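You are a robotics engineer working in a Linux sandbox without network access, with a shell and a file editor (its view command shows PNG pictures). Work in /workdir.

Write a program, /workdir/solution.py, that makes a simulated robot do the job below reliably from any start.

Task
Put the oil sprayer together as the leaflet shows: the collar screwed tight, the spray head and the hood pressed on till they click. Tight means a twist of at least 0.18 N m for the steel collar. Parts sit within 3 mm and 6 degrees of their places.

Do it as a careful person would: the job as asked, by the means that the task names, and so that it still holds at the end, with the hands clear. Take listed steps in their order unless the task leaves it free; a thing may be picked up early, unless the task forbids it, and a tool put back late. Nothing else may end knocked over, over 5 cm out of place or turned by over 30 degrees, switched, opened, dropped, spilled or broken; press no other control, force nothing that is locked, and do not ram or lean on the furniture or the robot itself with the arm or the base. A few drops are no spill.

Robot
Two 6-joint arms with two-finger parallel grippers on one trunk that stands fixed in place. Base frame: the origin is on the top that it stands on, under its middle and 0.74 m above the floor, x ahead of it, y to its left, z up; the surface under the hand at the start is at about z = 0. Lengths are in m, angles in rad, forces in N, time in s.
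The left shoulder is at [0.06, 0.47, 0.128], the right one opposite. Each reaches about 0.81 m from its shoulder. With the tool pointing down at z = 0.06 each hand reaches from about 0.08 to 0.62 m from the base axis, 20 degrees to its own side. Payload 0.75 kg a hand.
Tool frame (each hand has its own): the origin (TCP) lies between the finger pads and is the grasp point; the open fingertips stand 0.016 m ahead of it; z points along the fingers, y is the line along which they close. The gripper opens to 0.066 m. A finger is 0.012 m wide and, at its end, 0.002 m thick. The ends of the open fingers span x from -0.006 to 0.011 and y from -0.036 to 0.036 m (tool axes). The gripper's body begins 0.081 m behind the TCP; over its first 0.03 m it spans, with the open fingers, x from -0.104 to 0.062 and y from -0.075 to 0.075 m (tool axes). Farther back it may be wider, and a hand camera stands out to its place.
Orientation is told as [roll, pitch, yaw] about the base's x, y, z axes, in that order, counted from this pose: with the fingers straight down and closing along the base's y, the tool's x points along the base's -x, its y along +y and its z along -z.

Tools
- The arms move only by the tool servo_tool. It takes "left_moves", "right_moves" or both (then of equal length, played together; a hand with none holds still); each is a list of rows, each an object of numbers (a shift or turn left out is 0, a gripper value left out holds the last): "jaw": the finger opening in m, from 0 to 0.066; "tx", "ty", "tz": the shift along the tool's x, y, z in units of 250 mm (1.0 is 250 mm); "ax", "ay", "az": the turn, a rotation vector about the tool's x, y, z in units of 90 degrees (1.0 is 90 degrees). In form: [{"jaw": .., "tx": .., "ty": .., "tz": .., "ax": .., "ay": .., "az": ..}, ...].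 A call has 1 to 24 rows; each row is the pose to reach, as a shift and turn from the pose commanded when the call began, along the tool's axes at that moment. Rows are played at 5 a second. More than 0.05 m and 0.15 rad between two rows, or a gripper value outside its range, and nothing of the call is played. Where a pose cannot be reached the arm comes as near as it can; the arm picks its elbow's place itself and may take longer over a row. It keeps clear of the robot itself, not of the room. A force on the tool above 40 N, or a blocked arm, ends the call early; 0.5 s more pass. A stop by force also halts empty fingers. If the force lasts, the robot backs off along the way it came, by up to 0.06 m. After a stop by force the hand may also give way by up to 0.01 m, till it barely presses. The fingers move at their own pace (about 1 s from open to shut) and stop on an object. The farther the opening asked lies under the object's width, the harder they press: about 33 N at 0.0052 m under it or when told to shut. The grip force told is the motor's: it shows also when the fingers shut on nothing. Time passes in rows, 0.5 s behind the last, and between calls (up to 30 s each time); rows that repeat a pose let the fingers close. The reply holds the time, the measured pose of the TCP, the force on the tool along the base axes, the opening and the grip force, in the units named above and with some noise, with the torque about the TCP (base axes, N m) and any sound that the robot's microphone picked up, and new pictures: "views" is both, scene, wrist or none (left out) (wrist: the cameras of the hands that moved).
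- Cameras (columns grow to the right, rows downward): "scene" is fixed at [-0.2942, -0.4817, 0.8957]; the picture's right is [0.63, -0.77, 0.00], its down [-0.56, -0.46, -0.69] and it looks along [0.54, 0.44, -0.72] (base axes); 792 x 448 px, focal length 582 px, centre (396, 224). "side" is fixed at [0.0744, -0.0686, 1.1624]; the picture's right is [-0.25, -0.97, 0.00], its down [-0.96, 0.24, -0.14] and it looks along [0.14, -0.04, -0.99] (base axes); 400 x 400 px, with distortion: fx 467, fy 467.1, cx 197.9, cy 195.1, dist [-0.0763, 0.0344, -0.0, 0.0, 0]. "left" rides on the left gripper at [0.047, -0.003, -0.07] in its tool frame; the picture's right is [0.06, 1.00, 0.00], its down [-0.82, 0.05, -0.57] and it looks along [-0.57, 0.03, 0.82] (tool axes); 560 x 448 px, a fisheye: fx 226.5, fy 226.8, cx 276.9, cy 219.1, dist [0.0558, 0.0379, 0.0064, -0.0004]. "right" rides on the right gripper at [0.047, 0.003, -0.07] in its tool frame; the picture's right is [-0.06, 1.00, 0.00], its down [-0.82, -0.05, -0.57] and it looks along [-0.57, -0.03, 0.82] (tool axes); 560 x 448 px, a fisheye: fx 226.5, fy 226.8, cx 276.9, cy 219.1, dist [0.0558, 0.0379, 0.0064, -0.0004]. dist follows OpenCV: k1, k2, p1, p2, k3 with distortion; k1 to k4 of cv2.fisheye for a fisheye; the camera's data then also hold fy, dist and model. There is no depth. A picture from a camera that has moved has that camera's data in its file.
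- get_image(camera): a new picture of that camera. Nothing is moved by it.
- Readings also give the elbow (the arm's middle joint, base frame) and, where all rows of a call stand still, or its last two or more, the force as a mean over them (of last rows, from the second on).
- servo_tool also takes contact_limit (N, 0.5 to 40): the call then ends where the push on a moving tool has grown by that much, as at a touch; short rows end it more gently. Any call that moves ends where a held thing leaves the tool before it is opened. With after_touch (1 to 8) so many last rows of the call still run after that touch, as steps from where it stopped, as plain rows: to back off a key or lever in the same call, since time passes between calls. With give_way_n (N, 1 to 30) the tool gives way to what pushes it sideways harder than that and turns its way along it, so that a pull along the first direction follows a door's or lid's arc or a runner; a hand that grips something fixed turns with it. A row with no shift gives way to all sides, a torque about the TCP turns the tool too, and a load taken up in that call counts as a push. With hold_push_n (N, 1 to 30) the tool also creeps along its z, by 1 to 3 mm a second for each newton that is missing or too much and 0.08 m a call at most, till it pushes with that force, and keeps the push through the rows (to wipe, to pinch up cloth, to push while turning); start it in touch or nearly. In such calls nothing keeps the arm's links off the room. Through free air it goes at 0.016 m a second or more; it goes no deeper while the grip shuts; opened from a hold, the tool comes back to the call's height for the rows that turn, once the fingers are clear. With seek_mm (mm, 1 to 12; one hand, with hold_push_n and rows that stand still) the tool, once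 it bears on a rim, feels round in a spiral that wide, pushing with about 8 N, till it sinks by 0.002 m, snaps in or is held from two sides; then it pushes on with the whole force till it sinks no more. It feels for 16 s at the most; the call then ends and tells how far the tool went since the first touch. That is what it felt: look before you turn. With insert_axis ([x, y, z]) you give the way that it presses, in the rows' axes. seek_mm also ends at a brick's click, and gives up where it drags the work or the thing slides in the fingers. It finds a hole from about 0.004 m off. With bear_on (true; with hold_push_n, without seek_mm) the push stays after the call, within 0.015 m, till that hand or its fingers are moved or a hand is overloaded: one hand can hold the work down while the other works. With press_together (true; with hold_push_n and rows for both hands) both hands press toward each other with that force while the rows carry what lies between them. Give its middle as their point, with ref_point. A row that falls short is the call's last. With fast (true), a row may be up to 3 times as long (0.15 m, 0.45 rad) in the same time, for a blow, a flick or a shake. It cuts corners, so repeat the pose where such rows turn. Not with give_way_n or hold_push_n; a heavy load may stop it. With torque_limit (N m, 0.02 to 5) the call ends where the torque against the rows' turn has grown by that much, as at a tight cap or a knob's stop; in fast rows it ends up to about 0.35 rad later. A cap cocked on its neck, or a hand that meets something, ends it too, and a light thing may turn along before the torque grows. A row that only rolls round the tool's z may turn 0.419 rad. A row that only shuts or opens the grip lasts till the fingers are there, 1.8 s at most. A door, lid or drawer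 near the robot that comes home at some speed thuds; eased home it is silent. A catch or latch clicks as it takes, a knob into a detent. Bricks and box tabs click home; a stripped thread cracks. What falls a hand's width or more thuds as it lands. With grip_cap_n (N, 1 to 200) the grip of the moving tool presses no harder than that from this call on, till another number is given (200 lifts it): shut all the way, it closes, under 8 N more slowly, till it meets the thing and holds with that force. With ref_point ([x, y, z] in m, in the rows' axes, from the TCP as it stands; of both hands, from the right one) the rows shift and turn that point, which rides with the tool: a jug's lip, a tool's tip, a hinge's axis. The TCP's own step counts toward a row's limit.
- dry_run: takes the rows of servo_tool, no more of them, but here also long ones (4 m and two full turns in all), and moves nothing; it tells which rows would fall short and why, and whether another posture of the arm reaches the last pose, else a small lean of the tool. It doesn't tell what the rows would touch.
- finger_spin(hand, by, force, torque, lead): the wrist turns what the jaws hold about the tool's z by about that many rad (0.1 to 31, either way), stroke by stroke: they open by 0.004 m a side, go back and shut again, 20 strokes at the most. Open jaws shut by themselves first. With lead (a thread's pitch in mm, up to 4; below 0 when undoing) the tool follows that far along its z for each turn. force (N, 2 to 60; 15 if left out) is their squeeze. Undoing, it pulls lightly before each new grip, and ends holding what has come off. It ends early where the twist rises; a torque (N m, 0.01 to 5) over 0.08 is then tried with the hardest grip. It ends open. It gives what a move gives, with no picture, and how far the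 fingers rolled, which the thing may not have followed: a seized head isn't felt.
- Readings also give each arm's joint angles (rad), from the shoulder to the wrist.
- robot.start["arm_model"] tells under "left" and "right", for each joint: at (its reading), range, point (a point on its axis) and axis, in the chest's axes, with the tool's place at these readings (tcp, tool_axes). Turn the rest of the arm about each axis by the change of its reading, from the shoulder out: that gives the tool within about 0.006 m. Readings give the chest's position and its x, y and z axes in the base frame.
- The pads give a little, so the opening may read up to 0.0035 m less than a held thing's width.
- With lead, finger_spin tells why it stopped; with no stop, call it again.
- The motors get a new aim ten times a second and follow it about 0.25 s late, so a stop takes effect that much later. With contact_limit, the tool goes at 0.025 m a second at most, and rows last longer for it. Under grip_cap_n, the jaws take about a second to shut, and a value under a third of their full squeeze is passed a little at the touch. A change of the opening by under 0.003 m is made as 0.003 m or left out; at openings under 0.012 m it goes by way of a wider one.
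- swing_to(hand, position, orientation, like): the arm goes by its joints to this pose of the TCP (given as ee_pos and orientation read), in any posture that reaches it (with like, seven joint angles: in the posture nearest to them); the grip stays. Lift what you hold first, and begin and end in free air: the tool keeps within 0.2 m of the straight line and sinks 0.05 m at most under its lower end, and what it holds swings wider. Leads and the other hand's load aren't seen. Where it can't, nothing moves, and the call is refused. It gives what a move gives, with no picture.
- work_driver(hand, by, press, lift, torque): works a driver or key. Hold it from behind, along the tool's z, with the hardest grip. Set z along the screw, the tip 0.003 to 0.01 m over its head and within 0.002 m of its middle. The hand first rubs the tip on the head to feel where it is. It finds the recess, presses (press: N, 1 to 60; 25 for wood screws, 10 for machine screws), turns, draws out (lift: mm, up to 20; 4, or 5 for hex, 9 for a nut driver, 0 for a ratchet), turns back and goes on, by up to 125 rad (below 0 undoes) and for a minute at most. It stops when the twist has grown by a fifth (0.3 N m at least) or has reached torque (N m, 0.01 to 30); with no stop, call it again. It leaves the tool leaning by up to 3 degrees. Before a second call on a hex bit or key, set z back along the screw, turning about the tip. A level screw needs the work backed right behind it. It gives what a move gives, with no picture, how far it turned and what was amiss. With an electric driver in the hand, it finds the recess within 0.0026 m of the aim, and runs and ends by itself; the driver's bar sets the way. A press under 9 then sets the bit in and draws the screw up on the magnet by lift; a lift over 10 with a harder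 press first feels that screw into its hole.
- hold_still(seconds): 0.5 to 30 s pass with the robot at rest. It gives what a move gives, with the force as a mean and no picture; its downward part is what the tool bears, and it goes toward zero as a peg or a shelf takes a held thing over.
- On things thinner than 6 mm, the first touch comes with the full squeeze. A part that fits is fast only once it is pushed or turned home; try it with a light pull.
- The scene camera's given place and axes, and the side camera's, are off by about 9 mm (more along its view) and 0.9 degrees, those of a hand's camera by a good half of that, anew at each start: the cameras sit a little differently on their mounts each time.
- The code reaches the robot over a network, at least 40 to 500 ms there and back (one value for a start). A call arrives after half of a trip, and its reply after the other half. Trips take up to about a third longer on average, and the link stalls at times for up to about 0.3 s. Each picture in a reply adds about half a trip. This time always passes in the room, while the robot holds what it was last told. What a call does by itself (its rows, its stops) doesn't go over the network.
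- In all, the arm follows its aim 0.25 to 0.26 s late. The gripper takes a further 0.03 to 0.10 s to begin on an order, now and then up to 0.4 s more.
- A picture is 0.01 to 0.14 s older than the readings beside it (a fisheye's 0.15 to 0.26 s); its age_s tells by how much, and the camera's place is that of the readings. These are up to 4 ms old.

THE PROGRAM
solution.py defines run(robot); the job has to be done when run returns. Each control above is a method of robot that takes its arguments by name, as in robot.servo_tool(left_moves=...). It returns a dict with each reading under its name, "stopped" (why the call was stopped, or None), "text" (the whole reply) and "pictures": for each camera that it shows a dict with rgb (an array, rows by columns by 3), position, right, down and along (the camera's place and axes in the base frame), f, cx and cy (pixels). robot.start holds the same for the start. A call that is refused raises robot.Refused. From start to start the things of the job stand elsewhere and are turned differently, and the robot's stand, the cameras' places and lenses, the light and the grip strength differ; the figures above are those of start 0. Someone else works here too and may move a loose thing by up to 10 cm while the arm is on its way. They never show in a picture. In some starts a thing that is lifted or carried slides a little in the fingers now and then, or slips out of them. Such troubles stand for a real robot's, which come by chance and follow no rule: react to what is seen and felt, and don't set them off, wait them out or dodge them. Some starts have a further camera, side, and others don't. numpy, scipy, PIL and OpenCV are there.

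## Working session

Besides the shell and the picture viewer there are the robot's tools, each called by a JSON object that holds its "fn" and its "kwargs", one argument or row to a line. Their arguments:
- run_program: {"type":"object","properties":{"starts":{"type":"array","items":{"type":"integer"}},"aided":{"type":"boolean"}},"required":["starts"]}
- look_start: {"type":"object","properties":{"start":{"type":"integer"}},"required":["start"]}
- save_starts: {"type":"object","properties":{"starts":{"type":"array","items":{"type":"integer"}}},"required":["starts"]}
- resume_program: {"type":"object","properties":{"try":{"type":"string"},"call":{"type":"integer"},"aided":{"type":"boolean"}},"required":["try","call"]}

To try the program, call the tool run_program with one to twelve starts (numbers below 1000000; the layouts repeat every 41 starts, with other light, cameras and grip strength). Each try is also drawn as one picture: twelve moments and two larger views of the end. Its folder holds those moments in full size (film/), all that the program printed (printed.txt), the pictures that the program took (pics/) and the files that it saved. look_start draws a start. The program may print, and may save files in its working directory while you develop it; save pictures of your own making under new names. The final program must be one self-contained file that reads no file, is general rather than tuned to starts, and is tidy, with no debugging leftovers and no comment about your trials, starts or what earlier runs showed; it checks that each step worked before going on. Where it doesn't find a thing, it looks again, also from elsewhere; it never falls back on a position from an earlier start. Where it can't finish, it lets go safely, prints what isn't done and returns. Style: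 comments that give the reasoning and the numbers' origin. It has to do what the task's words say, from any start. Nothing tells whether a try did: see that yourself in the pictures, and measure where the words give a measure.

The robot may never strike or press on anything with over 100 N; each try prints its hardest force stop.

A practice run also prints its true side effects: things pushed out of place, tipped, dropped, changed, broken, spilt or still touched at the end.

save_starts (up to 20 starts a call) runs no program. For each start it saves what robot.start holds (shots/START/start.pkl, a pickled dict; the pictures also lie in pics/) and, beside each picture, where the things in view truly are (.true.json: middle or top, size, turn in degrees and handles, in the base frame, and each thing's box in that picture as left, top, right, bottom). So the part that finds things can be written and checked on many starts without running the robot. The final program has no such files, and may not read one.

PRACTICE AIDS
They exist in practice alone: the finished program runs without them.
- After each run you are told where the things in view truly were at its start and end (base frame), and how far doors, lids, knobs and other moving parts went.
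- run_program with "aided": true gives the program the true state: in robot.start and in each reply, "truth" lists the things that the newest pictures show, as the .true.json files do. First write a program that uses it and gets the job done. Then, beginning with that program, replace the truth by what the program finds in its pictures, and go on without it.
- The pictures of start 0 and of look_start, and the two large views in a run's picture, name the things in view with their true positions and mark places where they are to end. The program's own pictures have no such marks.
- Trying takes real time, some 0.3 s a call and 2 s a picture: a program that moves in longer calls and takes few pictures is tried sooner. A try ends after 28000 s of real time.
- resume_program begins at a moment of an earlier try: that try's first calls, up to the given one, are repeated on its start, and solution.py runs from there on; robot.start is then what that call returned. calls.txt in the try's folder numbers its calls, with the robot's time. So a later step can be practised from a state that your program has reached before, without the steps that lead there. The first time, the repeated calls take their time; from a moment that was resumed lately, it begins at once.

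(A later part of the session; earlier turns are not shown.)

```bash
cd /workdir; cat src/20_view* src/30_shapes* src/35_fit*
```

```text
# ---------------------------------------------------------------- the hand cameras

# A finger's cross sections, measured with the other hand's camera: z, from x, to x, and
# from and to y outward of the pad (tool axes, m).
FINGER = [(0.016, -0.001, 0.0086, (0.0, 0.0012)), (0.0, -0.007, 0.0117, (0.0015, 0.0083)),
          (-0.035, -0.0202, 0.0185, (0.0049, 0.0239)), (-0.042, -0.023, 0.028, (0.005, 0.026)),
          (-0.056, -0.022, 0.025, (0.005, 0.027)), (-0.075, -0.02, 0.02, (0.004, 0.027))]
FINGER_CORNERS = np.array([[(x, y, z) for x in xs for y in ys] for z, *xs, ys in FINGER])
LENS_CIRCLE = 265      # pixels; the picture is black from 282 on
SLOPE_UNIT = np.float32(0.00005)


class View:
    """A hand camera's picture, with the arm's readings at that moment."""

    def __init__(self, arm, picture):
        self.arm, self.rgb, self.gap, self.q = arm, picture["rgb"], arm.gap, arm.q
        self.focal = np.array([picture["f"], picture.get("fy", picture["f"])])
        self.middle = np.array([picture["cx"], picture["cy"]])
        self.dist = picture["dist"]
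        self.torque = arm.weight_torque(self.q)
        place, axes = arm.as_read
        given = np.array([picture["right"], picture["down"], picture["along"]]).T
        self.given_mount = axes.T @ (picture["position"] - place), axes.T @ given
        if arm.mount is not None:
            self.locate()

    def locate(self, errors=None):
        """Sets the true pose of tool and camera from the arm's calibration."""
        arm = self.arm
        e = arm.errors if errors is None else errors
        self.tcp, self.tool = arm.pose(self.q, arm.slip(self.torque, e))
        self.centre = self.tcp + self.tool @ (arm.mount[0] + e[6:9])
        self.axes = self.tool @ turn(e[9:12]) @ arm.mount[1]

    def bend(self, angle):
        """The fisheye's radius in focal lengths for a ray this far off its axis."""
        k, a2 = self.dist, angle * angle
        return angle * (1 + a2 * (k[0] + a2 * (k[1] + a2 * (k[2] + a2 * k[3]))))

    def project(self, points):
        local = (points - self.centre) @ self.axes
        out = np.hypot(local[..., 0], local[..., 1]) + 1e-12
        scale = self.bend(np.minimum(np.arctan2(out, local[..., 2]), 1.6)) / out
        return self.middle + self.focal * local[..., :2] * scale[..., None]

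    @cached_property
    def slopes(self):
        """The slopes of the colours' logarithms, per pixel along rows and columns. They are
        kept as whole numbers of SLOPE_UNIT, which takes half the memory."""
        image = np.log(cv2.GaussianBlur(self.rgb.astype(np.float32), (0, 0), 0.6) + 30) / SLOPE_UNIT
        return np.int16(cv2.Scharr(image, -1, 1, 0) / 32), np.int16(cv2.Scharr(image, -1, 0, 1) / 32)

    @cached_property
    def free(self):
        """Mask of the pixels that are inside the lens's circle and not hidden by a finger."""
        rows, columns = np.indices(self.rgb.shape[:2])
        mask = (np.hypot(columns - self.middle[0], rows - self.middle[1]) < LENS_CIRCLE).astype(np.uint8)
        for side in (1, -1):
            corners = (FINGER_CORNERS + [0, self.gap / 2, 0]) * [1, side, 1]
            for near, far in zip(corners, corners[1:]):
                pixels = self.project(self.tcp + np.linspace(near, far, 4).reshape(-1, 3) @ self.tool.T)
                cv2.fillConvexPoly(mask, cv2.convexHull(np.int32(pixels)), 0)
        return cv2.erode(mask, np.ones((7, 7), np.uint8), borderValue=0).astype(np.float32)

    def rays(self, pixels):
        """Unit rays in the camera's own axes."""
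        flat = (pixels - self.middle) / self.focal
        angles = np.linspace(0, 1.6, 400)
        angle = np.interp(norm(flat), self.bend(angles), angles)[..., None]
        return np.concatenate([unit(flat) * np.sin(angle), np.cos(angle)], -1)


# The spread to expect of Arm.errors: joints 2 to 3 degrees, the camera's mount 4 mm and
# half a degree (the maker's figures), and a give of a few mrad per N m.
ERROR_SPREAD = np.array([0.04] * 6 + [0.004] * 3 + [0.007] * 3 + [0.001, 0.002, 0.004])


def matches(views):
    """SIFT matches between all pairs of views: view numbers, rays and a weight."""
    sift = cv2.SIFT_create(1500, contrastThreshold=0.01, enable_precise_upscale=True)
    found = []
    for view in views:
        grey = cv2.cvtColor(view.rgb, cv2.COLOR_RGB2GRAY)
        points, codes = sift.detectAndCompute(grey, (cv2.blur(grey, (9, 9)) > 60).astype(np.uint8))
        pixels = np.array([p.pt for p in points])
        found.append((pixels, view.rays(pixels), np.sqrt(codes / codes.sum(1, keepdims=True)),
                      np.array([p.size for p in points])))
    pairs = []
    for i, (pixels, rays, codes, sizes) in enumerate(found):
        for j, (pixels_j, rays_j, codes_j, sizes_j) in enumerate(found[:i]):
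            if norm(views[i].tcp - views[j].tcp) + norm(views[i].centre - views[j].centre) < 0.04:
                continue
            alike = codes @ codes_j.T
            each, best = np.arange(len(codes)), alike.argmax(1)
            top, mutual = alike[each, best], alike.argmax(0)[best] == each
            alike[each, best] = 0
            # Lowe's ratio test; what stays put in the picture is a finger.
            good = mutual & (1 - top < 0.5 * (1 - alike.max(1))) & (norm(pixels - pixels_j[best]) > 12)
            weight = 1 / np.sqrt(1 + (sizes ** 2 + sizes_j[best] ** 2) / 64)
            pairs.append((np.full(good.sum(), i), np.full(good.sum(), j), rays[good], rays_j[best[good]], weight[good]))
    return [np.concatenate(column) for column in zip(*pairs)]


def calibrate(arms, views):
    """Finds both arms' errors: those with which matched rays meet. Returns the matched points."""
    for arm in arms:
        shifts, turns = zip(*[view.given_mount for view in views if view.arm is arm])
        arm.mount = np.mean(shifts, 0), Rotation.from_matrix(turns).mean().as_matrix()
    for view in views:
        view.locate()
    first, second, rays_1, rays_2, weight = matches(views)

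    def lines(x):
        for view in views:
            view.locate(x.reshape(2, -1)[arms.index(view.arm)] * ERROR_SPREAD)
        centres, axes = np.array([v.centre for v in views]), np.array([v.axes for v in views])
        return (centres[first], np.einsum("nij,nj->ni", axes[first], rays_1),
                centres[second], np.einsum("nij,nj->ni", axes[second], rays_2))

    def misses(x):
        """By how many pixels each pair of rays fails to meet."""
        c1, r1, c2, r2 = lines(x)
        n1, n2 = cross(c1 - c2, r1), cross(c1 - c2, r2)
        return views[0].focal[0] * weight * dot(n1, r2) / np.sqrt(dot(n1, n1) + dot(n2, n2) + 1e-6)

    x = np.zeros(2 * len(ERROR_SPREAD))
    for scale in (24, 16, 8, 4, 2, 1, 1):      # pixels: 6 degrees are 24
        miss = misses(x)
        slope = np.array([(misses(x + 1e-3 * e) - miss) / 1e-3 for e in np.eye(len(x))])
        step = np.zeros(len(x))
        for _ in range(8):
            trust = 1 / (1 + ((miss + step @ slope) / scale) ** 2) ** 2 / scale ** 2
            step = -np.linalg.solve((slope * trust) @ slope.T + np.eye(len(x)), (slope * trust) @ miss + x)
        x = x + step
    for arm, errors in zip(arms, x.reshape(2, -1)):
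        arm.errors = errors * ERROR_SPREAD
    good = np.abs(misses(x)) < 1.5
    c1, r1, c2, r2 = (part[good] for part in lines(x))
    across = cross(r1, r2)
    depth = dot(cross(c2 - c1, r2), across) / dot(across, across)
    return (c1 + depth[:, None] * r1)[(depth > 0.05) & (norm(across) > 0.15)]


# ---------------------------------------------------------------- the things' shapes

BOARD_TOP = 0.012


class Lathe:
    """A turned part. Its own z runs up its axis from the middle of its foot."""

    def __init__(self, name, profile, rings=(), slope=0.0, glass=False):
        """profile: its outside as (height, radius) in mm, from the foot up; rings: further
        circles that show, such as a bore's rim; slope: of its axis when it lies (rad)."""
        self.part, self.name, self.slope, self.glass = self, name, slope, glass
        self.profile = np.array(profile) / 1000
        self.rings = np.array(list(rings) if glass else list(profile) + list(rings)) / 1000
        self.walls = np.array([np.r_[a, b] for a, b in zip(self.profile, self.profile[1:]) if b[0] > a[0]])
        self.length, self.radius = self.profile.max(0)

    def distance(self, points):
        """From points to the part's outside; below 0 within it."""
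        low, r_low, high, r_high = self.walls.T[:, :, None]
        height = np.clip(points[:, 2], low, high)
        out = norm(points[:, :2]) - r_low - (r_high - r_low) * (height - low) / (high - low)
        return np.where(height == points[:, 2], out, np.hypot(np.maximum(out, 0), points[:, 2] - height)).min(0)

    def meets(self, eye, points, reach=1.0):
        """Which rays from the eye through the points enter the part, within `reach` of their length."""
        low, r_low, high, r_high = self.walls.T[:, :, None]
        way = points - eye
        ends = (np.array([low + 0.0002, high - 0.0002]) - eye[2]) / (way[:, 2] + 1e-9)
        first, last = np.maximum(ends.min(0), 0), np.minimum(ends.max(0), reach)
        nearest = np.clip(-(way[:, :2] @ eye[:2]) / (dot(way[:, :2], way[:, :2]) + 1e-12), first, last)
        at = eye + nearest[..., None] * way
        radius = r_low + (r_high - r_low) * (at[..., 2] - low) / (high - low)
        return ((first < last) & (norm(at[..., :2]) < radius - 0.0003)).any(0)

    def outline(self, eye, step):
        """The edges seen from the eye: points, the edges' directions, and on which side of
        each the part lies (1 or -1; 0 for an edge within the silhouette)."""
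        points, along = [], []
        bearing = np.arctan2(eye[1], eye[0])
        for height, radius in self.rings:
            angle = bearing + np.linspace(0, 2 * np.pi, 2 * int(np.pi * radius / step) + 4, endpoint=False)
            points.append(np.c_[radius * np.cos(angle), radius * np.sin(angle), np.full(len(angle), height)])
            along.append(np.c_[-np.sin(angle), np.cos(angle), 0 * angle])
        for low, r_low, high, r_high in self.walls:
            cosine = (r_low + (eye[2] - low) * (r_high - r_low) / (high - low)) / (norm(eye[:2]) + 1e-9)
            for angle in bearing + np.arccos(cosine) * np.array([1, -1]) if abs(cosine) < 1 else ():
                a, b = (np.array([r * np.cos(angle), r * np.sin(angle), h]) for h, r in ((low, r_low), (high, r_high)))
                count = int(norm(cross(b - a, unit(a - eye))) / step)
                points.append(a + (np.arange(count)[:, None] + 0.5) / max(count, 1) * (b - a))
                along.append(np.tile(unit(b - a), (count, 1)))
        points, along = np.concatenate(points), np.concatenate(along)
        if not self.glass:
            seen = ~self.meets(eye, points)
            points, along = points[seen], along[seen]
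        aside = 0.001 * unit(cross(along, points - eye))
        return points, along, 1.0 * self.meets(eye, points + aside, 9) - self.meets(eye, points - aside, 9)


class Stack:
    """The bottle with the parts that are on it, each with the height of its foot."""

    def __init__(self, seats):
        self.part, self.name, self.seats = BOTTLE, BOTTLE.name, {BOTTLE: 0.0, **seats}
        self.length = max(seat + part.length for part, seat in self.seats.items())

    def distance(self, points):
        return np.min([part.distance(points - seat * UP) for part, seat in self.seats.items()], 0)

    def meets(self, eye, points, reach=1.0, but=None):
        return np.any([part.meets(eye - seat * UP, points - seat * UP, reach) & (part is not but) & (not part.glass)
                       for part, seat in self.seats.items()], 0)

    def outline(self, eye, step):
        edges = []
        for part, seat in self.seats.items():
            points, along, inside = part.outline(eye - seat * UP, step)
            seen = ~self.meets(eye, points + seat * UP, but=part)
            edges.append((points[seen] + seat * UP, along[seen], inside[seen]))
        return [np.concatenate(column) for column in zip(*edges)]


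class Fingers:
    """A hand's two fingers, in its tool frame, as the other hand's camera sees them."""

    length = 0.0

    def __init__(self, gap):
        self.gap = gap

    def meets(self, eye, points, margin=0.0008):
        at = points + np.arange(0, 0.09, 0.0007)[:, None, None] * unit(eye - points)
        z, x0, x1, y0, y1 = np.array([(z, x0, x1, *ys) for z, x0, x1, ys in FINGER[::-1]]).T
        x0, x1, y0, y1 = (np.interp(at[..., 2], z, edge) for edge in (x0, x1, y0, y1))
        out = np.abs(at[..., 1]) - self.gap / 2
        return (np.min([z[-1] - at[..., 2], at[..., 0] - x0, x1 - at[..., 0], out - y0, y1 - out], 0) > -margin).any(0)

    def outline(self, eye, step):
        """The tips, and the four edges that run straight from each for 51 mm."""
        points, along = [], []
        for side in (1, -1):
            tip, _, root = (FINGER_CORNERS[:3] + [0, self.gap / 2, 0]) * [1, side, 1]
            for a, b in (*zip(tip, root), tip[[1, 3]]):
                points.append(np.linspace(a, b, int(norm(b - a) / step) + 2)[1:-1])
                along.append(np.tile(unit(b - a), (len(points[-1]), 1)))
        points, along = np.concatenate(points), np.concatenate(along)
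        seen = ~self.meets(eye, points, -0.0004)
        return points[seen], along[seen], np.zeros(seen.sum())


class Slab:
    """The flat top of the board or the block, with its holes. Its own y is its long way."""

    def __init__(self, name, width, depth, height, corner=0.0, holes=(), pale=0):
        """corner: radius of its corners; pale: 1 if it is paler than what lies round it."""
        self.name, self.half, self.length = name, np.array([width, depth]) / 2, height
        self.corner, self.holes, self.pale = corner, holes, pale

    def distance(self, points):
        out = np.c_[np.abs(points[:, :2]) - self.half, points[:, 2] - self.length]
        return norm(np.maximum(out, 0)) + np.minimum(out.max(1), 0)

    def meets(self, eye, points):
        corner = np.r_[self.half, self.length]
        ends = (np.array([-corner, corner])[:, None] - eye) / (points - eye + 1e-9)
        return np.maximum(ends.min(0).max(1), 0) < np.minimum(ends.max(0).min(1), 1)

    def outline(self, eye, step):
        points, along = [], []
        for k in range(4):
            out, long = self.half[::(-1) ** k]
            run = np.linspace(-1, 1, int(long / step)) * (long - self.corner)
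            points.append(np.c_[0 * run + out, run, 0 * run + self.length] @ rz(k * np.pi / 2).T)
            along.append(np.tile(rz(k * np.pi / 2)[:, 1], (len(run), 1)))
        for y, radius in self.holes:
            angle = np.linspace(0, 2 * np.pi, int(6 * radius / step) + 4, endpoint=False)
            points.append(np.c_[radius * np.cos(angle), y + radius * np.sin(angle), 0 * angle + self.length])
            along.append(np.c_[-np.sin(angle), np.cos(angle), 0 * angle])
        points = np.concatenate(points)
        return points, np.concatenate(along), np.full(len(points), self.pale)


# Measured in side views of each part held before a hand camera.
BOTTLE = Lathe("bottle", [(0, 26), (83, 26), (96, 17), (112, 17)],
               [(112, 16.5), (112, 14), (101, 17.5), (3, 23.3)], glass=True)
NECK = Lathe("bottle's top", [(60, 26), (83, 26), (96, 17), (112, 17)], [(112, 16.5), (112, 14), (101, 17.5)], glass=True)
FILTER = Lathe("filter tube", [(0, 12.8), (92, 12.8), (92, 16.5), (94, 16.5)], [(93.5, 9.6)], slope=0.042)
PUMP = Lathe("pump", [(0, 2.8), (50, 2.8), (50, 3.5), (56, 8.4), (87, 8.4), (87, 16.3), (89.5, 16.3), (89.5, 8),
                      (105, 8), (105, 3.7), (117, 3.7)], slope=0.157)
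COLLAR = Lathe("collar", [(0, 22), (20.5, 21.5), (20.5, 14.5), (29, 14.2)], [(29, 10.2), (0, 18.5)])
HEAD = Lathe("spray head", [(0, 10), (19, 9.8)], [(0, 4)])
HOOD = Lathe("hood", [(0, 19), (38.5, 19), (40.5, 17.5)], [(0, 15.2)])
PARTS = [BOTTLE, FILTER, PUMP, COLLAR, HEAD, HOOD]
INNER, CAPS = (FILTER, PUMP), (HEAD, HOOD)
# Heights of a part's foot over the bottle's foot, from side views: where it meets an edge
# that it has to pass, where it comes to rest by its weight, and where it is home.
EDGES = {FILTER: [0.112], PUMP: [0.114, 0.064], COLLAR: [0.144, 0.1165], HEAD: [0.144], HOOD: [0.155, 0.1275]}
ENTRY = {part: edges[0] for part, edges in EDGES.items()}
REST = {FILTER: 0.02, PUMP: 0.027, COLLAR: 0.1045, HEAD: 0.143, HOOD: 0.124}
HOME = {FILTER: 0.02, PUMP: 0.027, COLLAR: 0.0985, HEAD: 0.1355, HOOD: 0.1195}
BOARD = Slab("board", 0.28, 0.56, BOARD_TOP, corner=0.02, pale=1)
BLOCK = Slab("drying block", 0.06, 0.15, 0.04, holes=[(-0.04, 0.013), (0.04, 0.0035)])


class Placed:
    """A shape somewhere: its origin and its axes, in the base frame or in a tool's."""

    def __init__(self, shape, origin, axes, quality=0.0):
        self.shape, self.origin, self.axes, self.quality = shape, np.array(origin, float), axes, quality
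        self.axis = axes[:, 2]

    def at(self, height):
        return self.origin + height * self.axis

    @property
    def middle(self):
        return self.at(self.shape.length / 2)

    def moved(self, shift):
        return Placed(self.shape, self.origin + shift, self.axes, self.quality)

    def swung(self, swing, pivot):
        return Placed(self.shape, pivot + turn(swing) @ (self.origin - pivot), turn(swing) @ self.axes, self.quality)

    def flipped(self):
        return Placed(self.shape, self.at(self.shape.length), self.axes @ ry(np.pi), self.quality)

    def distance(self, points):
        return self.shape.distance(self.local(points))

    def local(self, points):
        return (points - self.origin) @ self.axes

    def carried(self, place, axes):
        """From a tool's frame to the base frame, the tool being at this pose."""
        return Placed(self.shape, place + axes @ self.origin, axes @ self.axes, self.quality)

    def gripped(self, place, axes):
        """From the base frame to that of a tool at this pose."""
        return self.carried(-axes.T @ place, axes.T)


STANDING, LYING, INVERTED = "standing", "lying", "upside down"


def way_of(thing):
    return LYING if abs(thing.axis[2]) < 0.5 else STANDING if thing.axis[2] > 0 else INVERTED


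def yaw_of(thing):
    return np.arctan2(thing.axis[1], thing.axis[0]) if way_of(thing) == LYING else 0.0


def resting(shape, way, spot, yaw=0.0):
    """A shape at rest with its middle over a spot (x, y, height of what it rests on)."""
    tilt, lift = 0.0 if way == STANDING else np.pi, shape.length / 2
    if way == LYING:
        tilt = np.pi / 2 - shape.part.slope
        height, radius = shape.part.profile.T
        lift = (radius * np.sin(tilt) + (shape.length / 2 - height) * np.cos(tilt)).max()
    axes = rz(yaw) @ ry(tilt)
    return Placed(shape, spot + lift * UP - shape.length / 2 * axes[:, 2], axes)


# ---------------------------------------------------------------- fitting shapes to pictures

def sample(image, pixels):
    pixels = pixels.astype(np.float32)
    return cv2.remap(image, pixels[..., 0], pixels[..., 1], cv2.INTER_LINEAR)


def evidence(thing, view, reach, others=()):
    """Looks across each edge of a thing, `reach` pixels to either side, in half pixels.
    Returns the edges' points, how a shift of each moves it across in the picture (pixels
    per m), and the evidence for an edge at each offset: about 1 at a clear one, 0 on average."""
    eye = thing.local(view.centre)
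    distance = norm(view.centre - thing.middle)
    points, along, inside = thing.shape.outline(eye, max(3 * distance / view.focal[0], 0.001))
    points, along = thing.origin + points @ thing.axes.T, along @ thing.axes.T
    pixels = view.project(points)
    seen = sample(view.free, pixels[None])[0] > 0.99
    for other in others:
        seen &= ~other.shape.meets(other.local(view.centre), other.local(points))
    if seen.sum() < 4:
        return None
    points, along, inside, pixels = points[seen], along[seen], inside[seen], pixels[seen]
    jacobian = (view.project(points[:, None] + 1e-5 * np.eye(3)) - pixels[:, None]) / 1e-5
    tangent = unit(np.einsum("ni,nij->nj", along, jacobian))
    normal = tangent[:, ::-1] * [1, -1]
    across = np.einsum("nij,nj->ni", jacobian, normal)
    inside = inside * np.sign(dot(across, cross(along, points - view.centre)))
    line = pixels[:, None] + np.arange(-2 * reach, 2 * reach + 1)[:, None] / 2 * normal[:, None]
    du, dv = (SLOPE_UNIT * sample(slope, line) for slope in view.slopes)
    step = du * normal[:, None, :1] + dv * normal[:, None, 1:]
    slant = du * tangent[:, None, :1] + dv * tangent[:, None, 1:]

    def peaks(value, rest):
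        """Scaled by the greatest within 2 pixels, so that faint edges count like strong ones."""
        return value / (cv2.dilate(np.abs(value), np.ones((1, 9), np.uint8)) + rest)

    # The floors are the slopes that grain of wood and of the picture reach.
    found = peaks(dot(step, step), 4 * dot(slant, slant) + 0.02 ** 2)
    # All parts are bluer than wood, which tells their silhouettes from their shadows' edges.
    before_wood = unit(points - view.centre)[:, 2] < -0.4
    found += 0.5 * (inside * before_wood)[:, None] * peaks(step[..., 2] - step[..., 0], 0.015)
    free = sample(view.free, line)
    found = free * (found - (found * free).sum(1, keepdims=True) / free.sum(1, keepdims=True))
    return points, across, found


def fit(thing, views, spread, pivot, others=(), blur=0.5, rounds=2):
    """Moves a thing so that its edges meet those in the views. Each row of `spread` is a
    way in which it may be off, at one standard deviation: a shift, then a turn about the
    pivot. The result's quality is the mean evidence along its edges."""
    random = np.random.default_rng(0)
    start, x, width = thing, np.zeros(len(spread)), 1.5
    for _ in range(rounds):
        slopes, tables = [], []
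        scale = max(view.focal[0] / norm(view.centre - pivot) for view in views)
        size = norm(spread[:, :3]) + norm(spread[:, 3:]) * norm(thing.origin - pivot)
        reach = int(np.clip(2 * width * scale * size.max(), 7, 40))
        for view in views:
            seen = evidence(thing, view, reach, others)
            if seen:
                points, across, found = seen
                slopes.append(np.c_[across, cross(points - pivot, across)] @ spread.T)
                tables.append(found)
        if not tables:
            return Placed(thing.shape, thing.origin, thing.axes, 0.0)
        slopes, table = 2 * np.concatenate(slopes), np.concatenate(tables).astype(np.float32)
        rows = np.arange(len(table), dtype=np.float32)[:, None]

        def gain(tries, table):
            columns = (slopes @ (tries - x).T + 2 * reach).astype(np.float32)
            return cv2.remap(table, columns, rows + 0 * columns, cv2.INTER_LINEAR).mean(0)

        # The cross-entropy method: the best tries of each batch shape the next one, and
        # the evidence is blurred as much as the tries lie apart.
        best, root = x, width * np.eye(len(x))
        for count in (600, 300, 150, 100, 100, 100):
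            tries = best + np.r_[np.zeros((1, len(x))), random.normal(size=(count, len(x)))] @ root.T
            apart = np.sqrt(((slopes @ root) ** 2).sum(1).mean()) * count ** (-1 / len(x))
            gains = gain(tries, cv2.GaussianBlur(table, (0, 1), np.hypot(2 * blur, apart)))
            order = np.argsort(0.004 * dot(tries, tries) - gains)
            best, elite = tries[order[:3]].mean(0), tries[order[:12]] - tries[order[0]]
            root = np.linalg.cholesky(0.8 * elite.T @ elite / 12 + 0.05 * root @ root.T)
        quality = gain(best[None], cv2.GaussianBlur(table, (0, 1), 2 * blur))[0] * len(table) / (len(table) + 15)
        x, width = best, 0.3 * width
        thing = start.swung(x @ spread[:, 3:], pivot).moved(x @ spread[:, :3])
    return Placed(thing.shape, thing.origin, thing.axes, quality)


def freedom(shifts=(), turns=()):
    """A spread for fit() from shifts and turns, each a vector as long as its deviation."""
    return np.array([np.r_[s, 0, 0, 0] for s in shifts] + [np.r_[0, 0, 0, t] for t in turns])
```

```bash
cd /workdir; cat src/40_search* src/50_bench*
```

```text
# ---------------------------------------------------------------- searching the table

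CELL = 0.003
GRID = np.stack(np.meshgrid(np.arange(-0.06, 0.6, CELL), np.arange(-0.48, 0.48, CELL), indexing="ij"), -1)


def on_grid(height):
    return np.c_[GRID.reshape(-1, 2), np.full(GRID.size // 2, height)]


class Chart:
    """The edges in several views, laid over each other on level planes. Only what truly
    lies at a plane's height falls on the same cells in all of them."""

    PIXELS, SPAN = 480, 3.0       # each view is redrawn as if looking straight down, 56 degrees to a side
    STEP, LEVELS = 0.004, 47      # the planes, up to the top of the finished sprayer

    def __init__(self, views):
        self.views = views
        self.planes = np.zeros((self.LEVELS, 4, *GRID.shape[:2]), np.float32)
        weights = np.full_like(self.planes[:, :1], 0.3)
        how = dict(dsize=GRID.shape[1::-1], flags=cv2.INTER_LINEAR | cv2.WARP_INVERSE_MAP)
        for view in views:
            field, weight = self.field(view)
            for level in range(self.LEVELS):
                scale = self.PIXELS / self.SPAN / max(view.centre[2] - level * self.STEP, 0.03)
                row, column = (GRID[0, 0] - view.centre[:2]) * scale + self.PIXELS / 2 - 0.5
                warp = np.array([[CELL * scale, 0, column], [0, CELL * scale, row]])
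                self.planes[level] += cv2.warpAffine(field, warp, **how).transpose(2, 0, 1)
                weights[level] += cv2.warpAffine(weight, warp, **how)
        self.planes /= weights

    def field(self, view):
        """Per pixel: the edge's direction as a doubled angle, the way to the bluer side, and a weight."""
        ticks = ((np.arange(self.PIXELS // 4) + 0.5) * 4 / self.PIXELS - 0.5) * self.SPAN
        rays = np.stack(np.broadcast_arrays(ticks[:, None], ticks[None], -1.0), -1)
        pixels = cv2.resize(view.project(view.centre + rays), (self.PIXELS, self.PIXELS))
        image = np.log(cv2.GaussianBlur(sample(view.rgb, pixels).astype(np.float32), (0, 0), 0.7) + 30)
        dx, dy = cv2.Scharr(image, -1, 0, 1) / 32, cv2.Scharr(image, -1, 1, 0) / 32
        xx, yy, xy = dot(dx, dx), dot(dy, dy), dot(dx, dy)
        blue = np.dstack([dx[..., 2] - dx[..., 0], dy[..., 2] - dy[..., 0]])
        weight = cv2.erode(sample(view.free, pixels), np.ones((3, 3))) * cv2.resize(norm(rays) ** -3, pixels.shape[:2])
        field = np.dstack([np.dstack([xx - yy, 2 * xy]) / (xx + yy + 0.03 ** 2)[..., None],
                           blue / (norm(blue) + 0.02)[..., None]])
        return cv2.blur(np.float32(field * weight[..., None]), (3, 3)), np.float32(weight)

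    def match(self, thing):
        """How well the outline of a thing at x = y = 0, seen from above, suits each cell."""
        eye = np.array([0.0, 0.001, 0.3])
        size = max(getattr(thing.shape, "half", [0.0]))
        points, along, inside = thing.shape.outline(thing.local(eye), 0.005 + size / 15)
        points, along = thing.origin + points @ thing.axes.T, along @ thing.axes.T
        level = np.abs(along[:, 2]) < 0.6
        score = np.zeros(GRID.shape[:2], np.float32)
        for point, (x, y), side in zip(points[level], unit(along[level, :2]), inside[level]):
            kernel = np.float32([y * y - x * x, -2 * x * y, -side * y, side * x])
            i, j = np.round(point[:2] / CELL).astype(int)
            plane = self.planes[np.clip(round(point[2] / self.STEP), 0, self.LEVELS - 1)]
            score += np.roll(np.tensordot(kernel, plane, 1), (-i, -j), (0, 1))
        return score / level.sum()

    def peaks(self, things, allowed=True, count=1):
        """The best places for any of these things, each a centimetre clear of the better ones."""
        scores = np.array([self.match(thing) for thing in things])
        best, found = np.where(allowed, scores.max(0), -1), []
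        for _ in range(count):
            cell = np.unravel_index(best.argmax(), best.shape)
            if best[cell] > 0:
                thing = things[scores[:, cell[0], cell[1]].argmax()]
                found.append(Placed(thing.shape, thing.origin + np.r_[GRID[cell], 0], thing.axes, best[cell]))
                best[found[-1].distance(on_grid(thing.middle[2])).reshape(best.shape) < 0.01] = -1
        return found


def nearest_views(views, point, count=8):
    merit = [sample(view.free, view.project(point)[None, None])[0, 0] / norm(view.centre - point) for view in views]
    return [views[k] for k in np.argsort(merit)[::-1][:count] if merit[k] > 0]


# ---------------------------------------------------------------- what stands where

# Poses from which a hand looks over the table: x, y to its own side, z, yaw toward the
# other side, lean, and a tip sideways. They move every joint, as the calibration needs.
SURVEY = [(0.22, 0.30, 0.24, 0.0, 0.0, 0.0), (0.24, 0.18, 0.20, -0.6, 0.5, 0.3), (0.26, 0.20, 0.20, 0.0, 0.5, 0.4),
          (0.27, 0.03, 0.21, 0.1, -0.1, -0.1), (0.27, 0.10, 0.20, 0.7, 0.4, 0.0), (0.24, 0.30, 0.21, 0.9, -0.5, 0.0),
          (0.26, 0.10, 0.20, 1.6, 0.5, 0.0), (0.20, 0.04, 0.24, 2.1, 0.0, 0.0), (0.28, -0.02, 0.20, 2.7, 0.5, 0.0),
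          (0.29, 0.23, 0.20, 3.2, 0.5, -0.3)]
EASY = np.array([0, 0, 0, 0, 1.5, 0])      # picks the posture with the wrist bent down
# The ways in which each part is looked for, with a weight that favours the usual one.
# An upside-down head or hood has the outline of a standing one.
WAYS = {BOTTLE: {STANDING: 1.0, LYING: 1.0}, FILTER: {STANDING: 1.0, LYING: 0.8}, PUMP: {LYING: 1.0, STANDING: 1.0},
        COLLAR: {STANDING: 1.0, INVERTED: 0.7, LYING: 0.7}, HEAD: {STANDING: 1.0, LYING: 0.8},
        HOOD: {STANDING: 1.0, LYING: 0.8}}
# The least merit at which a search counts as having found a part: about half of what the
# part itself gives. The plainest parts come first, so that they are not taken for the others.
FOUND = {HOOD: 0.15, HEAD: 0.2, FILTER: 0.16, BOTTLE: 0.015, PUMP: 0.07, COLLAR: 0.07}
LEAFLET_SLOPE = 0.58      # it leans back by 30 degrees


def survey_angles(arm, shift):
    """The readings for the survey's poses, each moved by `shift`."""
    angles = [arm.solve(np.array([x, y * arm.side, z]) + shift, attitude(-arm.side * yaw, lean) @ rx(arm.side * tip), EASY)
              for x, y, z, yaw, lean, tip in SURVEY]
    return [q for q in angles if q is not None and q[2] > 0.35]      # not with the elbow stretched


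def darkness(thing, inner, outer, views):
    """How much darker a thing's top is at one radius than at another, as a logarithm, in
    each view that looks into it."""
    angle = np.linspace(0, 2 * np.pi, 12, endpoint=False)
    ring = np.c_[np.cos(angle), np.sin(angle), 0 * angle] @ thing.axes.T
    centre, steps = thing.at(thing.shape.length), []
    for view in views:
        pixels = view.project(centre + np.array([inner, outer])[:, None, None] * ring)
        if unit(view.centre - centre) @ thing.axis > 0.35 and sample(view.free, pixels).min() > 0:
            steps.append(np.diff(np.log(np.median(sample(view.rgb, pixels).mean(-1), 1) + 10))[0])
    return np.array(steps)


def open_on_top(cap, views):
    """The votes of the views for a cap's opening at the end that is taken for its top."""
    bore = cap.shape.rings[-1, 1]
    return np.sum(darkness(cap, 0.4 * bore, (bore + cap.shape.radius) / 2, views) - 0.2)


def filter_on_top(thing, views):
    """The votes of the views for the filter tube's bore at a thing's top. Against what lies
    round it, its darkness is 1.5, or 0.6 when the flange glares; that of the pump and of the
    empty bottle's mouth stays under 0.2."""
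    return np.sum(darkness(thing, 0.004, 0.022, views) - 0.4)


class Bench:
    """The things on the table, as last seen."""

    def __init__(self, rig):
        self.rig, self.things, self.leaflet = rig, {}, None
        self.heading = (None, None)      # the arm that travelled last, and to which readings
        self.mishaps = []                # the headings at which there was trouble

    def find_furniture(self, views, points):
        """Finds board and leaflet, and levels the frame by the board."""
        board = Chart(views).peaks([Placed(BOARD, np.zeros(3), rz(yaw)) for yaw in np.arange(-0.3, 0.31, 0.02)])[0]
        board = fit(board, views, freedom(np.diag([0.004, 0.004, 0.003]), np.diag([0.01, 0.01, 0.015])), board.origin)
        if board.quality < 0.3:
            raise Trouble("the board was not found")
        self.rig.level = turn(cross(board.axis, UP))
        self.rig.lift = board.origin * [1, 1, 0] - self.rig.level @ board.origin
        self.things[BOARD] = board.carried(self.rig.lift, self.rig.level)
        for view in views:
            view.locate()
        # The leaflet's print gives hundreds of matched points on one sloping plane.
        x, y, z = (points @ self.rig.level.T + self.rig.lift).T
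        above = (z > 0.03) & (z < 0.26) & (x > 0.3) & (np.abs(y) < 0.4)
        planes = [(np.sum(np.abs(feet - foot) < 0.005), foot, slant) for slant in np.linspace(-0.2, 0.2, 11)
                  for feet in [(x - LEAFLET_SLOPE * z - slant * y)[above]] for foot in np.arange(0.25, 0.7, 0.003)]
        self.leaflet = max(planes)[1:]

    def find_block(self, chart):
        block = chart.peaks([Placed(BLOCK, BOARD_TOP * UP, rz(yaw)) for yaw in np.arange(0, 2 * np.pi, 0.1)])[0]
        return fit(block, nearest_views(chart.views, block.middle),
                   freedom(np.diag([0.004, 0.004, 0.001]), [0.06 * UP]), block.origin)

    def floor(self, spots):
        """The height of the table or the board under these spots."""
        spots = np.asarray(spots)[..., :2]
        board = self.things[BOARD]
        return BOARD_TOP * (np.abs((spots - board.origin[:2]) @ board.axes[:2, :2]) < BOARD.half).all(-1)

    def room(self, balls, without=(), ground=True):
        """The gap between each ball (x, y, z, radius) and the nearest thing."""
        points = balls[:, :3]
        x, y, z = points.T
        foot, slant = self.leaflet
        # The mast stands at the origin and leans back from 0.2 m up.
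        gaps = [(foot + slant * y + LEAFLET_SLOPE * z - x) / np.hypot(1, LEAFLET_SLOPE),
                np.hypot(x + 0.3 * np.maximum(z - 0.2, 0), y) - 0.055]
        # The robot lets no hand come within 8 cm of a shoulder or its pedestal.
        gaps += [norm(np.c_[x, y, np.maximum(z, arm.shoulder[2])] - arm.shoulder) - 0.085 for arm in self.rig.arms]
        gaps += [thing.distance(points) for shape, thing in self.things.items() if shape not in (BOARD, *without)]
        if ground:
            gaps += [z, self.things[BOARD].distance(points)]
        return np.min(gaps, 0) - balls[:, 3]

    def screens(self, part):
        """The other things that may hide a part."""
        return [thing for shape, thing in self.things.items() if shape not in (BOARD, BOTTLE, part)]

    def refit(self, thing, views, doubt=0.003):
        """Fits a part that rests on something."""
        turns = [30 * doubt * UP, 0.03 * thing.axes[:, 1]] if way_of(thing) == LYING else []
        thing = fit(thing, nearest_views(views, thing.middle), freedom(np.diag([doubt, doubt, 0.001]), turns),
                    thing.middle, self.screens(thing.shape.part))
        # A cap looks alike from both ends but for its opening.
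        if thing.shape in CAPS and open_on_top(thing, views) > open_on_top(thing.flipped(), views):
            return thing.flipped()
        return thing

    def search(self, shapes, chart, least):
        """Notes the best match for a part in any of these shapes, and in any way in which it
        can rest, if it has this merit at least."""
        part, found = shapes[0].part, [(0.0, None)]
        cells = np.c_[on_grid(0.03), np.full(GRID.size // 2, 0.008)]      # no part is thinner about its middle
        foot, slant = self.leaflet
        reachable = np.all([norm(GRID - arm.shoulder[:2]) > 0.15 for arm in self.rig.arms]
                           + [GRID[..., 0] > 0, GRID[..., 0] < foot + slant * GRID[..., 1] - 0.005], 0)
        for way, prior in WAYS[part].items():
            # The board's edges pass for a lying glass, so that is the last resort.
            if part is BOTTLE and max(merit for merit, _ in found) > FOUND[BOTTLE]:
                break
            # The block has holes for the two long parts to stand in.
            without = (part, BLOCK) if way == STANDING and part in INNER else (part,)
            allowed = reachable & (self.room(cells, without, ground=False) > 0).reshape(reachable.shape)
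            yaws = np.arange(0, 2 * np.pi, min(0.015 / part.length, 0.4)) if way == LYING else [0.0]
            for shape, level in product(shapes, (0.0, BOARD_TOP)):
                for guess in chart.peaks([resting(shape, way, level * UP, yaw) for yaw in yaws],
                                         allowed & (self.floor(GRID) == level), 4 if way == LYING else 2):
                    thing = self.refit(guess, chart.views)
                    # The pump, standing in the block, has a flange like the filter tube's, and as high.
                    if not (part is FILTER and way == STANDING and filter_on_top(thing, chart.views) < 0):
                        found.append((prior * thing.quality * guess.quality, thing))
        merit, thing = max(found, key=lambda pair: pair[0])
        say('search',part.name,'merit %.3f'%merit,thing and (way_of(thing),thing.middle,round(float(thing.quality),2),getattr(thing.shape,'seats',{}).values())) #dev
        if merit > least:
            self.things[part] = thing
```

```bash
cd /workdir; cat src/60_plan*
```

```text
# ---------------------------------------------------------------- planning

PAD = np.array([0.0025, 0.0, 0.010])      # where the pads touch: on their middle line, 6 mm from the tips
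HOVER = 0.05      # a hand comes down on a part, and takes it up, over this height
LOW = 0.02        # the bottle is carried lower, as it is of glass
FALL = 0.04       # the farthest that a part is let slide into the bottle

# Balls (x, y, z, radius) that cover the hand behind the fingers with 5 mm to spare: the
# jaws' rail, their motor, the camera, the box opposite it, the wrist.
HAND_BODY = np.array([(x, y, -0.086, 0.019) for x in (-0.008, 0.008) for y in np.linspace(-0.063, 0.063, 7)]
                     + [(-0.013, 0, -0.114, 0.036), (0.05, 0, -0.082, 0.019), (0.032, 0, -0.1, 0.024),
                        (-0.088, 0, -0.117, 0.039), (-0.055, 0, -0.12, 0.026), (0, 0, -0.16, 0.048), (0, 0, -0.2, 0.05)])
_SECTIONS = np.array([[(x, y, z) for x in (x0, (x0 + x1) / 2, x1) for y in ys] for z, x0, x1, ys in FINGER])
FINGER_POINTS = np.concatenate([np.linspace(a, b, 2, endpoint=False) for a, b in zip(_SECTIONS, _SECTIONS[1:])]).reshape(-1, 3)
FINGER_BALLS = np.array([(0.003, 0.002, 0.009, 0.009), (0.002, 0.006, -0.005, 0.013), (0, 0.012, -0.025, 0.021),
                         (0.002, 0.015, -0.05, 0.028)])
NO_BALLS = np.zeros((0, 4))


class Grip:
    """A way to hold a part: at this height and width (mm), the fingers' direction this many
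    degrees from its axis at least and at most. `drop`: how far above its seat it is let
    go (mm), so that the fingers stay over the bottle's rim. If that is more than FALL, the
    grip only serves to move the part."""

    def __init__(self, height, width, least, most, drop=0):
        self.height, self.width, self.drop = height / 1000, width / 1000, drop / 1000
        self.angles = [np.radians(a) for a in range(-180, 180, 10) if least <= abs(a) <= most]

    def held(self, shape, angle):
        axes = ry(np.pi + angle)
        return Placed(shape, PAD - self.height * axes[:, 2], axes)


GRIPS = {BOTTLE: [Grip(103.5, 34, 0, 90), Grip(73, 52, 0, 90)],                      # neck, body
         FILTER: [Grip(87, 33, 0, 30, drop=15), Grip(68, 25, 50, 100, drop=37),       # flange, tube
                  Grip(35, 25, 70, 110, drop=70)],
         PUMP: [Grip(99, 16, 0, 80, drop=1), Grip(72, 16.5, 70, 100, drop=28)],       # hub, body
         HEAD: [Grip(12.5, 20, 0, 100), Grip(8.5, 20, 100, 180)],                     # from its top, from its foot
         COLLAR: [Grip(13.5, 44, 0, 180)], HOOD: [Grip(20, 38, 0, 180)]}

# A pose with the readings from which the hand comes to it; a way to carry a part from one
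# stance to another; and who turns the collar while who holds the bottle.
Stance = namedtuple("Stance", "cost place axes above", defaults=(np.inf, None, None, None))
Carry = namedtuple("Carry", "cost arm grip opening held take put", defaults=(np.inf,) + (None,) * 6)
Screwing = namedtuple("Screwing", "cost arm turn hold")
STROKE = 2.4      # rad; short enough for the turning hand's box to stay away from the holding hand
COLLAR_GRIP = GRIPS[COLLAR][0].height      # high on its 20.5 mm band, which keeps the two hands apart


def cheapest(choices):
    return min(choices, key=lambda choice: choice[0])


def skin(thing):
    """Points all over a part, as balls without radius."""
    part = thing.shape.part
    rings = np.r_[part.profile, (part.walls[:, :2] + part.walls[:, 2:]) / 2]
    angle = np.linspace(0, 2 * np.pi, 8, endpoint=False)[:, None]
    points = np.dstack(np.broadcast_arrays(rings[:, 1] * np.cos(angle), rings[:, 1] * np.sin(angle), rings[:, 0]))
    points = thing.origin + points.reshape(-1, 3) @ thing.axes.T
    return np.c_[points, 0 * points[:, 0]]


def arm_balls(arm, q, gap, coarse=False):
    """Balls that cover forearm, hand and fingers at these readings. `coarse` takes a
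    few large ones for the fingers, which is close enough between the two arms."""
    place, axes = arm.pose(q)
    finger = (FINGER_BALLS if coarse else np.c_[FINGER_POINTS, 0 * FINGER_POINTS[:, 0]]) + [0, gap / 2, 0, 0]
    balls = np.r_[HAND_BODY, finger, finger * [1, -1, 1, 1]]
    balls[:, :3] = place + balls[:, :3] @ axes.T
    elbow, wrist = arm.chain(q)[:2]
    return np.r_[balls, np.c_[np.linspace(elbow, wrist, 6), np.full(6, 0.045)]]


def apart(balls, others):
    """The least gap between two sets of balls."""
    return (cdist(balls[:, :3], others[:, :3]) - others[:, 3] - balls[:, 3:]).min(initial=1.0)


def tool_poses(thing, held):
    """The tool's poses, all round a part's axis, at which it holds the part like this."""
    for spin in np.linspace(0, 2 * np.pi, 24, endpoint=False):
        axes = thing.axes @ rz(spin) @ held.axes.T
        yield thing.origin - axes @ held.origin, axes


def strain(arm, q):
    """How awkward a posture is: nearly stretched, the wrist nearly straight or much
    twisted, or a joint near its end."""
    spare = np.minimum(q - arm.limit[:, 0], arm.limit[:, 1] - q)
    return (3 * max(0.9 - q[2], 0) + 6 * max(0.35 - abs(q[4]), 0) + 0.2 * abs(q[3]) + 0.05 * abs(q[5])
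            + 3 * np.maximum(0.3 - spare, 0).sum())


def parked(arm):
    """Readings with the arm folded above its own side of the table."""
    return np.array([-0.35 * arm.side, -0.55, 1.95, 0.0, 1.74, 0.0])


DETOURS = [(0.06, 0.0), (0.12, 0.0), (0.19, 0.0), (0.0, 0.07), (0.06, 0.11)]


def drawn_back(arm, q, rise, back):
    """Readings with the tool higher and back along its fingers, and as much nearer to the
    shoulder as the reach demands."""
    place, axes = arm.pose(q)
    inward = unit((arm.shoulder - place) * [1, 1, 0])
    for pull in np.arange(0, 0.2, 0.02):
        moved = arm.solve(place + rise * UP - back * axes[:, 2] + pull * inward, axes, q)
        if moved is not None and moved[2] > min(q[2], 0.8) - 0.05:
            return moved
    return q


class Planner(Bench):
    """Chooses poses and routes. A choice has a cost; about 1 is a slight drawback."""

    def stance(self, arm, poses, gap, rise=HOVER, back=0.0, without=(), others=NO_BALLS):
        """The best of these poses to come to from `rise` higher and `back` behind it.
        `without`: parts that do not count as in the way; `others`: balls that do."""
        best = Stance()
        for place, axes in poses:
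            away = rise * UP - back * axes[:, 2]
            top = arm.solve(place + away, axes, EASY, 0.1)
            low = None if top is None else arm.solve(place, axes, top, 0.1)
            if low is None or np.abs(top - low).max() > 0.3 + 6 * norm(away):
                continue
            cost = max(strain(arm, top), strain(arm, low)) + 3 * abs(axes[2, 1])
            # Once may be chance, but a posture that keeps bringing trouble is given up.
            cost += sum(who is arm and norm(q - top) < 0.5 for who, q in self.mishaps) ** 2
            if cost < best.cost:
                balls = arm_balls(arm, low, gap)
                swept = np.concatenate([balls + np.r_[shift, 0] for shift in np.linspace(0 * away, away, 3)])
                room = min(self.room(swept, without, ground=False).min(), apart(arm_balls(arm, low, gap, True), others))
                # The fingertips have to come close to what a part rests on, so that gap counts less.
                ground = min(self.things[BOARD].distance(balls[:, :3]) - balls[:, 3]).clip(max=min(balls[:, 2] - balls[:, 3]))
                cost += 0.02 / room + 0.005 / ground if min(room, ground) > 0.0015 else np.inf
                best = cheapest([best, Stance(cost, place, axes, top)])
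        return best

    def route(self, arm, goal):
        """The shortest route that leaves room, by way of poses above or behind both ends, or
        of the parking pose; None if there is none."""
        other = self.rig.other(arm)
        others = arm_balls(other, other.q, other.gap, True)
        stops = [arm.q, goal, parked(arm)] + [drawn_back(arm, q, rise, back) for q in (arm.q, goal) for rise, back in DETOURS]

        def room(q):
            balls = arm_balls(arm, q, arm.gap)
            if arm.load:
                balls = np.r_[balls, skin(arm.load.carried(*arm.pose(q)))]
            return min(self.room(balls).min(), apart(arm_balls(arm, q, arm.gap, True), others))

        least = min(room(arm.q) - 0.003, room(goal) - 0.003, 0.003)

        @cache
        def leg(a, b):
            path = arm.joint_path(stops[b], stops[a]) if np.abs(stops[b] - stops[a]).max() > 1e-3 else []
            gaps = np.array([room(q) for q in path])
            return 0.1 * len(path) + np.sum(np.where(gaps > least, (np.maximum(0.025 - gaps, 0) / 0.015) ** 3, np.inf)), path

        count, best = len(DETOURS), (np.inf, None)
        routes = [(0, first, *middle, last, 1) for first in (0, *range(3, 3 + count)) for middle in ((), (2,))
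                  for last in (1, *range(3 + count, 3 + 2 * count))]
        for route in routes:
            cost, path = 0.0, []
            for a, b in zip(route, route[1:]):
                if a != b and cost < best[0]:
                    # A row's rest at each corner keeps the arm from cutting it.
                    cost, path = cost + leg(a, b)[0] + 0.3, path + leg(a, b)[1] + [stops[b]]
            best = cheapest([best, (cost, path)])
            if best[0] < 0.11 * len(path):
                break
        return best[1]

    def carry(self, thing, goal, mounting=False, cramped=False):
        """The best arm and grip to take a part from where it rests to `goal`. If it is too
        cramped there for any, the jaws open less and the hand may tip to a side."""
        part, best = thing.shape.part, Carry()
        # Once the collar is on, it covers the bottle's neck.
        grips = GRIPS[part][1:] if part is BOTTLE and COLLAR in thing.shape.seats else GRIPS[part]
        for arm, (grip, angle) in product(self.rig.arms, [(grip, angle) for grip in grips for angle in grip.angles]):
            # A cap is pressed on from above: a leaning wrist would have to bear the push.
            if mounting and (grip.drop > FALL or part in CAPS and abs(angle) > 0.55):
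                continue
            held, drop = grip.held(thing.shape, angle), grip.drop * mounting
            opening, tip = min(grip.width + (0.008 if cramped else 0.018), OPEN), 0.75 if cramped else 0.3
            ends = [(thing, HOVER, [part]), (goal, LOW if part is BOTTLE else HOVER, [part])]
            if mounting:
                ends[1] = goal.moved(drop * UP), ENTRY[part] + 0.012 - REST[part] - drop, [part, BOTTLE]
            cost, stances = 50 * drop + 4 * cramped, []
            for at, rise, without in ends:
                # Those poses count whose fingers point at most level, and the steeper the better.
                poses = [pose for pose in tool_poses(at, held) if pose[1][2, 2] < 0.1 and abs(pose[1][2, 1]) < tip]
                if poses and cost < best.cost:
                    stances.append(self.stance(arm, poses, opening, rise, without=without))
                    cost += stances[-1].cost + 2 * (1 + max(pose[1][2, 2] for pose in poses))
            if len(stances) == 2 and cost < best.cost:
                best = Carry(cost, arm, grip, opening, held, *stances)
        return best if best.arm or cramped else self.carry(thing, goal, mounting, True)

    def mounting(self, thing):
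        """The best way to take a part straight onto the bottle."""
        goal = self.things[BOTTLE].origin + REST[thing.shape] * UP
        return self.carry(thing, Placed(thing.shape, goal, np.eye(3)), True)

    def detour(self, part):
        """The best way to set a part down so that it is easier to mount, and what that costs
        in all. A hand turns a part by a quarter at most, so one that is upside down is laid
        on its side first, and stood up in a second go; so is one that lies awkwardly."""
        thing, best = self.things[part], (np.inf, Carry())
        ways = [LYING] if part is PUMP or way_of(thing) == INVERTED else [STANDING, LYING]
        for way, spot in product(ways, self.free_spots(part, 3)):
            if way != ways[0] and (best[0] < 12 or way_of(thing) == STANDING):
                break
            for yaw in np.arange(0, 2 * np.pi, np.pi / 4) if way == LYING else [0.0]:
                goal = resting(part, way, spot, yaw)
                carry = self.carry(thing, goal)
                if carry.cost < best[0]:
                    on = (self.mounting(goal).cost if part is PUMP or way == STANDING
                          else self.carry(goal, resting(part, STANDING, spot)).cost + 2)
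                    best = cheapest([best, (carry.cost + min(on, 20), carry)])
        return best

    def free_spots(self, part, count):
        """Spots on the board, 4 cm or more apart, that both hands reach with ease and that
        leave room round the standing bottle, or round any other part even if it lies; the
        best come first."""
        size = part.radius if part is BOTTLE else max(part.length / 2, part.radius)
        spots = np.array([(x, y, BOARD_TOP) for x in np.arange(0.14, 0.34, 0.01) for y in np.arange(-0.2, 0.201, 0.01)])
        low, high = (self.room(np.c_[spots + up * UP, 0 * spots[:, 0]], [part], ground=False) - size for up in (0.015, 0.09))
        far = np.max([norm((spots - arm.shoulder)[:, :2]) for arm in self.rig.arms], 0)
        cost = (0.03 / np.maximum(low, 1e-4) + 0.05 / np.maximum(high, 1e-4) + 30 * np.maximum(0.2 - spots[:, 0], 0)
                + (50 if part is BOTTLE else 5) * np.maximum(far - 0.51, 0))
        cost[self.things[BOARD].distance(spots - UP) > -size - 0.01] = np.inf
        for _ in range(count):
            spot = spots[cost.argmin()]
            cost[norm(spots - spot) < 0.04] = np.inf
            yield spot

    def over_bottle(self, arm, height):
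        """The stance in which a hand grips from straight above what is at this height on the bottle."""
        place = self.things[BOTTLE].origin + (height + PAD[2]) * UP
        return self.stance(arm, [(place, attitude(yaw)) for yaw in np.arange(0, 2 * np.pi, 0.2)], OPEN, without=[BOTTLE])

    def screwing(self):
        """The best stances for the hand that turns the collar and for the one that holds the
        bottle. That one lies nearly level, its camera just over the board and its box just
        under the other hand."""
        foot, choices = self.things[BOTTLE].origin, []
        poses = [(foot + height * UP - 0.004 * attitude(yaw, lean)[:, 2], attitude(yaw, lean))
                 for yaw in np.arange(0, 2 * np.pi, 0.2) for lean, height in ((-1.4, 0.061), (-1.47, 0.068), (-1.52, 0.072))]
        for arm in self.rig.arms:
            turning = self.over_bottle(arm, REST[COLLAR] + COLLAR_GRIP)
            if turning.cost < np.inf:
                low = arm.solve(turning.place - (REST[COLLAR] - HOME[COLLAR]) * UP, turning.axes, turning.above)
                swept = np.concatenate([arm_balls(arm, low + roll * np.eye(6)[5], 0.056, True)
                                        for roll in np.linspace(-STROKE / 2, STROKE / 2, 7)])
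                room = self.room(swept, [BOTTLE]).min()
                # The hands come close here, so their balls count without the 5 mm to spare.
                hold = self.stance(self.rig.other(arm), poses, OPEN, 0.0, 0.06, [BOTTLE], swept - [0, 0, 0, 0.01])
                choices.append(Screwing(turning.cost + hold.cost + (0.02 / room if room > 0 else np.inf), arm, turning, hold))
        return cheapest(choices + [Screwing(np.inf, None, None, None)])

    def outlook(self, foot, steps):
        """What these steps of the job would cost with the bottle standing there."""
        real, self.things = self.things, dict(self.things)
        seats, cost = dict(real[BOTTLE].shape.seats), 0.0
        for part in steps:
            self.things[BOTTLE] = Placed(Stack(seats), foot, np.eye(3))
            if part in self.things:
                cost += min(self.mounting(self.things[part]).cost, 8)      # 8: about what a detour costs
                del self.things[part]
            if part is COLLAR:
                cost += self.screwing().cost
            seats[part] = HOME[part]
        self.things = real
        return cost

    def lookouts(self, arm, point, others=NO_BALLS):
        """Two postures in which a hand's camera is level with a point and sees it from
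        directions well apart, the nearer one first. `others`: balls to keep clear of."""
        found = []
        for yaw, lean, far in product(np.arange(0, 2 * np.pi, 0.2), (-0.9, -1.2, -1.5), (0.135, 0.165)):
            axes = attitude(yaw, lean)
            place = point - far * rz(yaw)[:, 0] + 0.01 * UP - axes @ arm.mount[0]
            stance = self.stance(arm, [(place, axes)], OPEN, 0, others=others)
            if stance.cost < np.inf:
                found.append((stance.cost + 30 * far, yaw, stance.above))
        if not found:
            raise Trouble("there is no place to watch from")
        first, second = min(product(found, repeat=2),
                            key=lambda two: two[0][0] + two[1][0] + 1.5 / (np.sin(two[0][1] - two[1][1]) ** 2 + 0.05))
        say('lookouts',round(first[1],1),round(second[1],1),'cost %.1f %.1f'%(first[0],second[0])) #dev
        return sorted((first[2], second[2]), key=lambda q: norm(q - arm.q))
```

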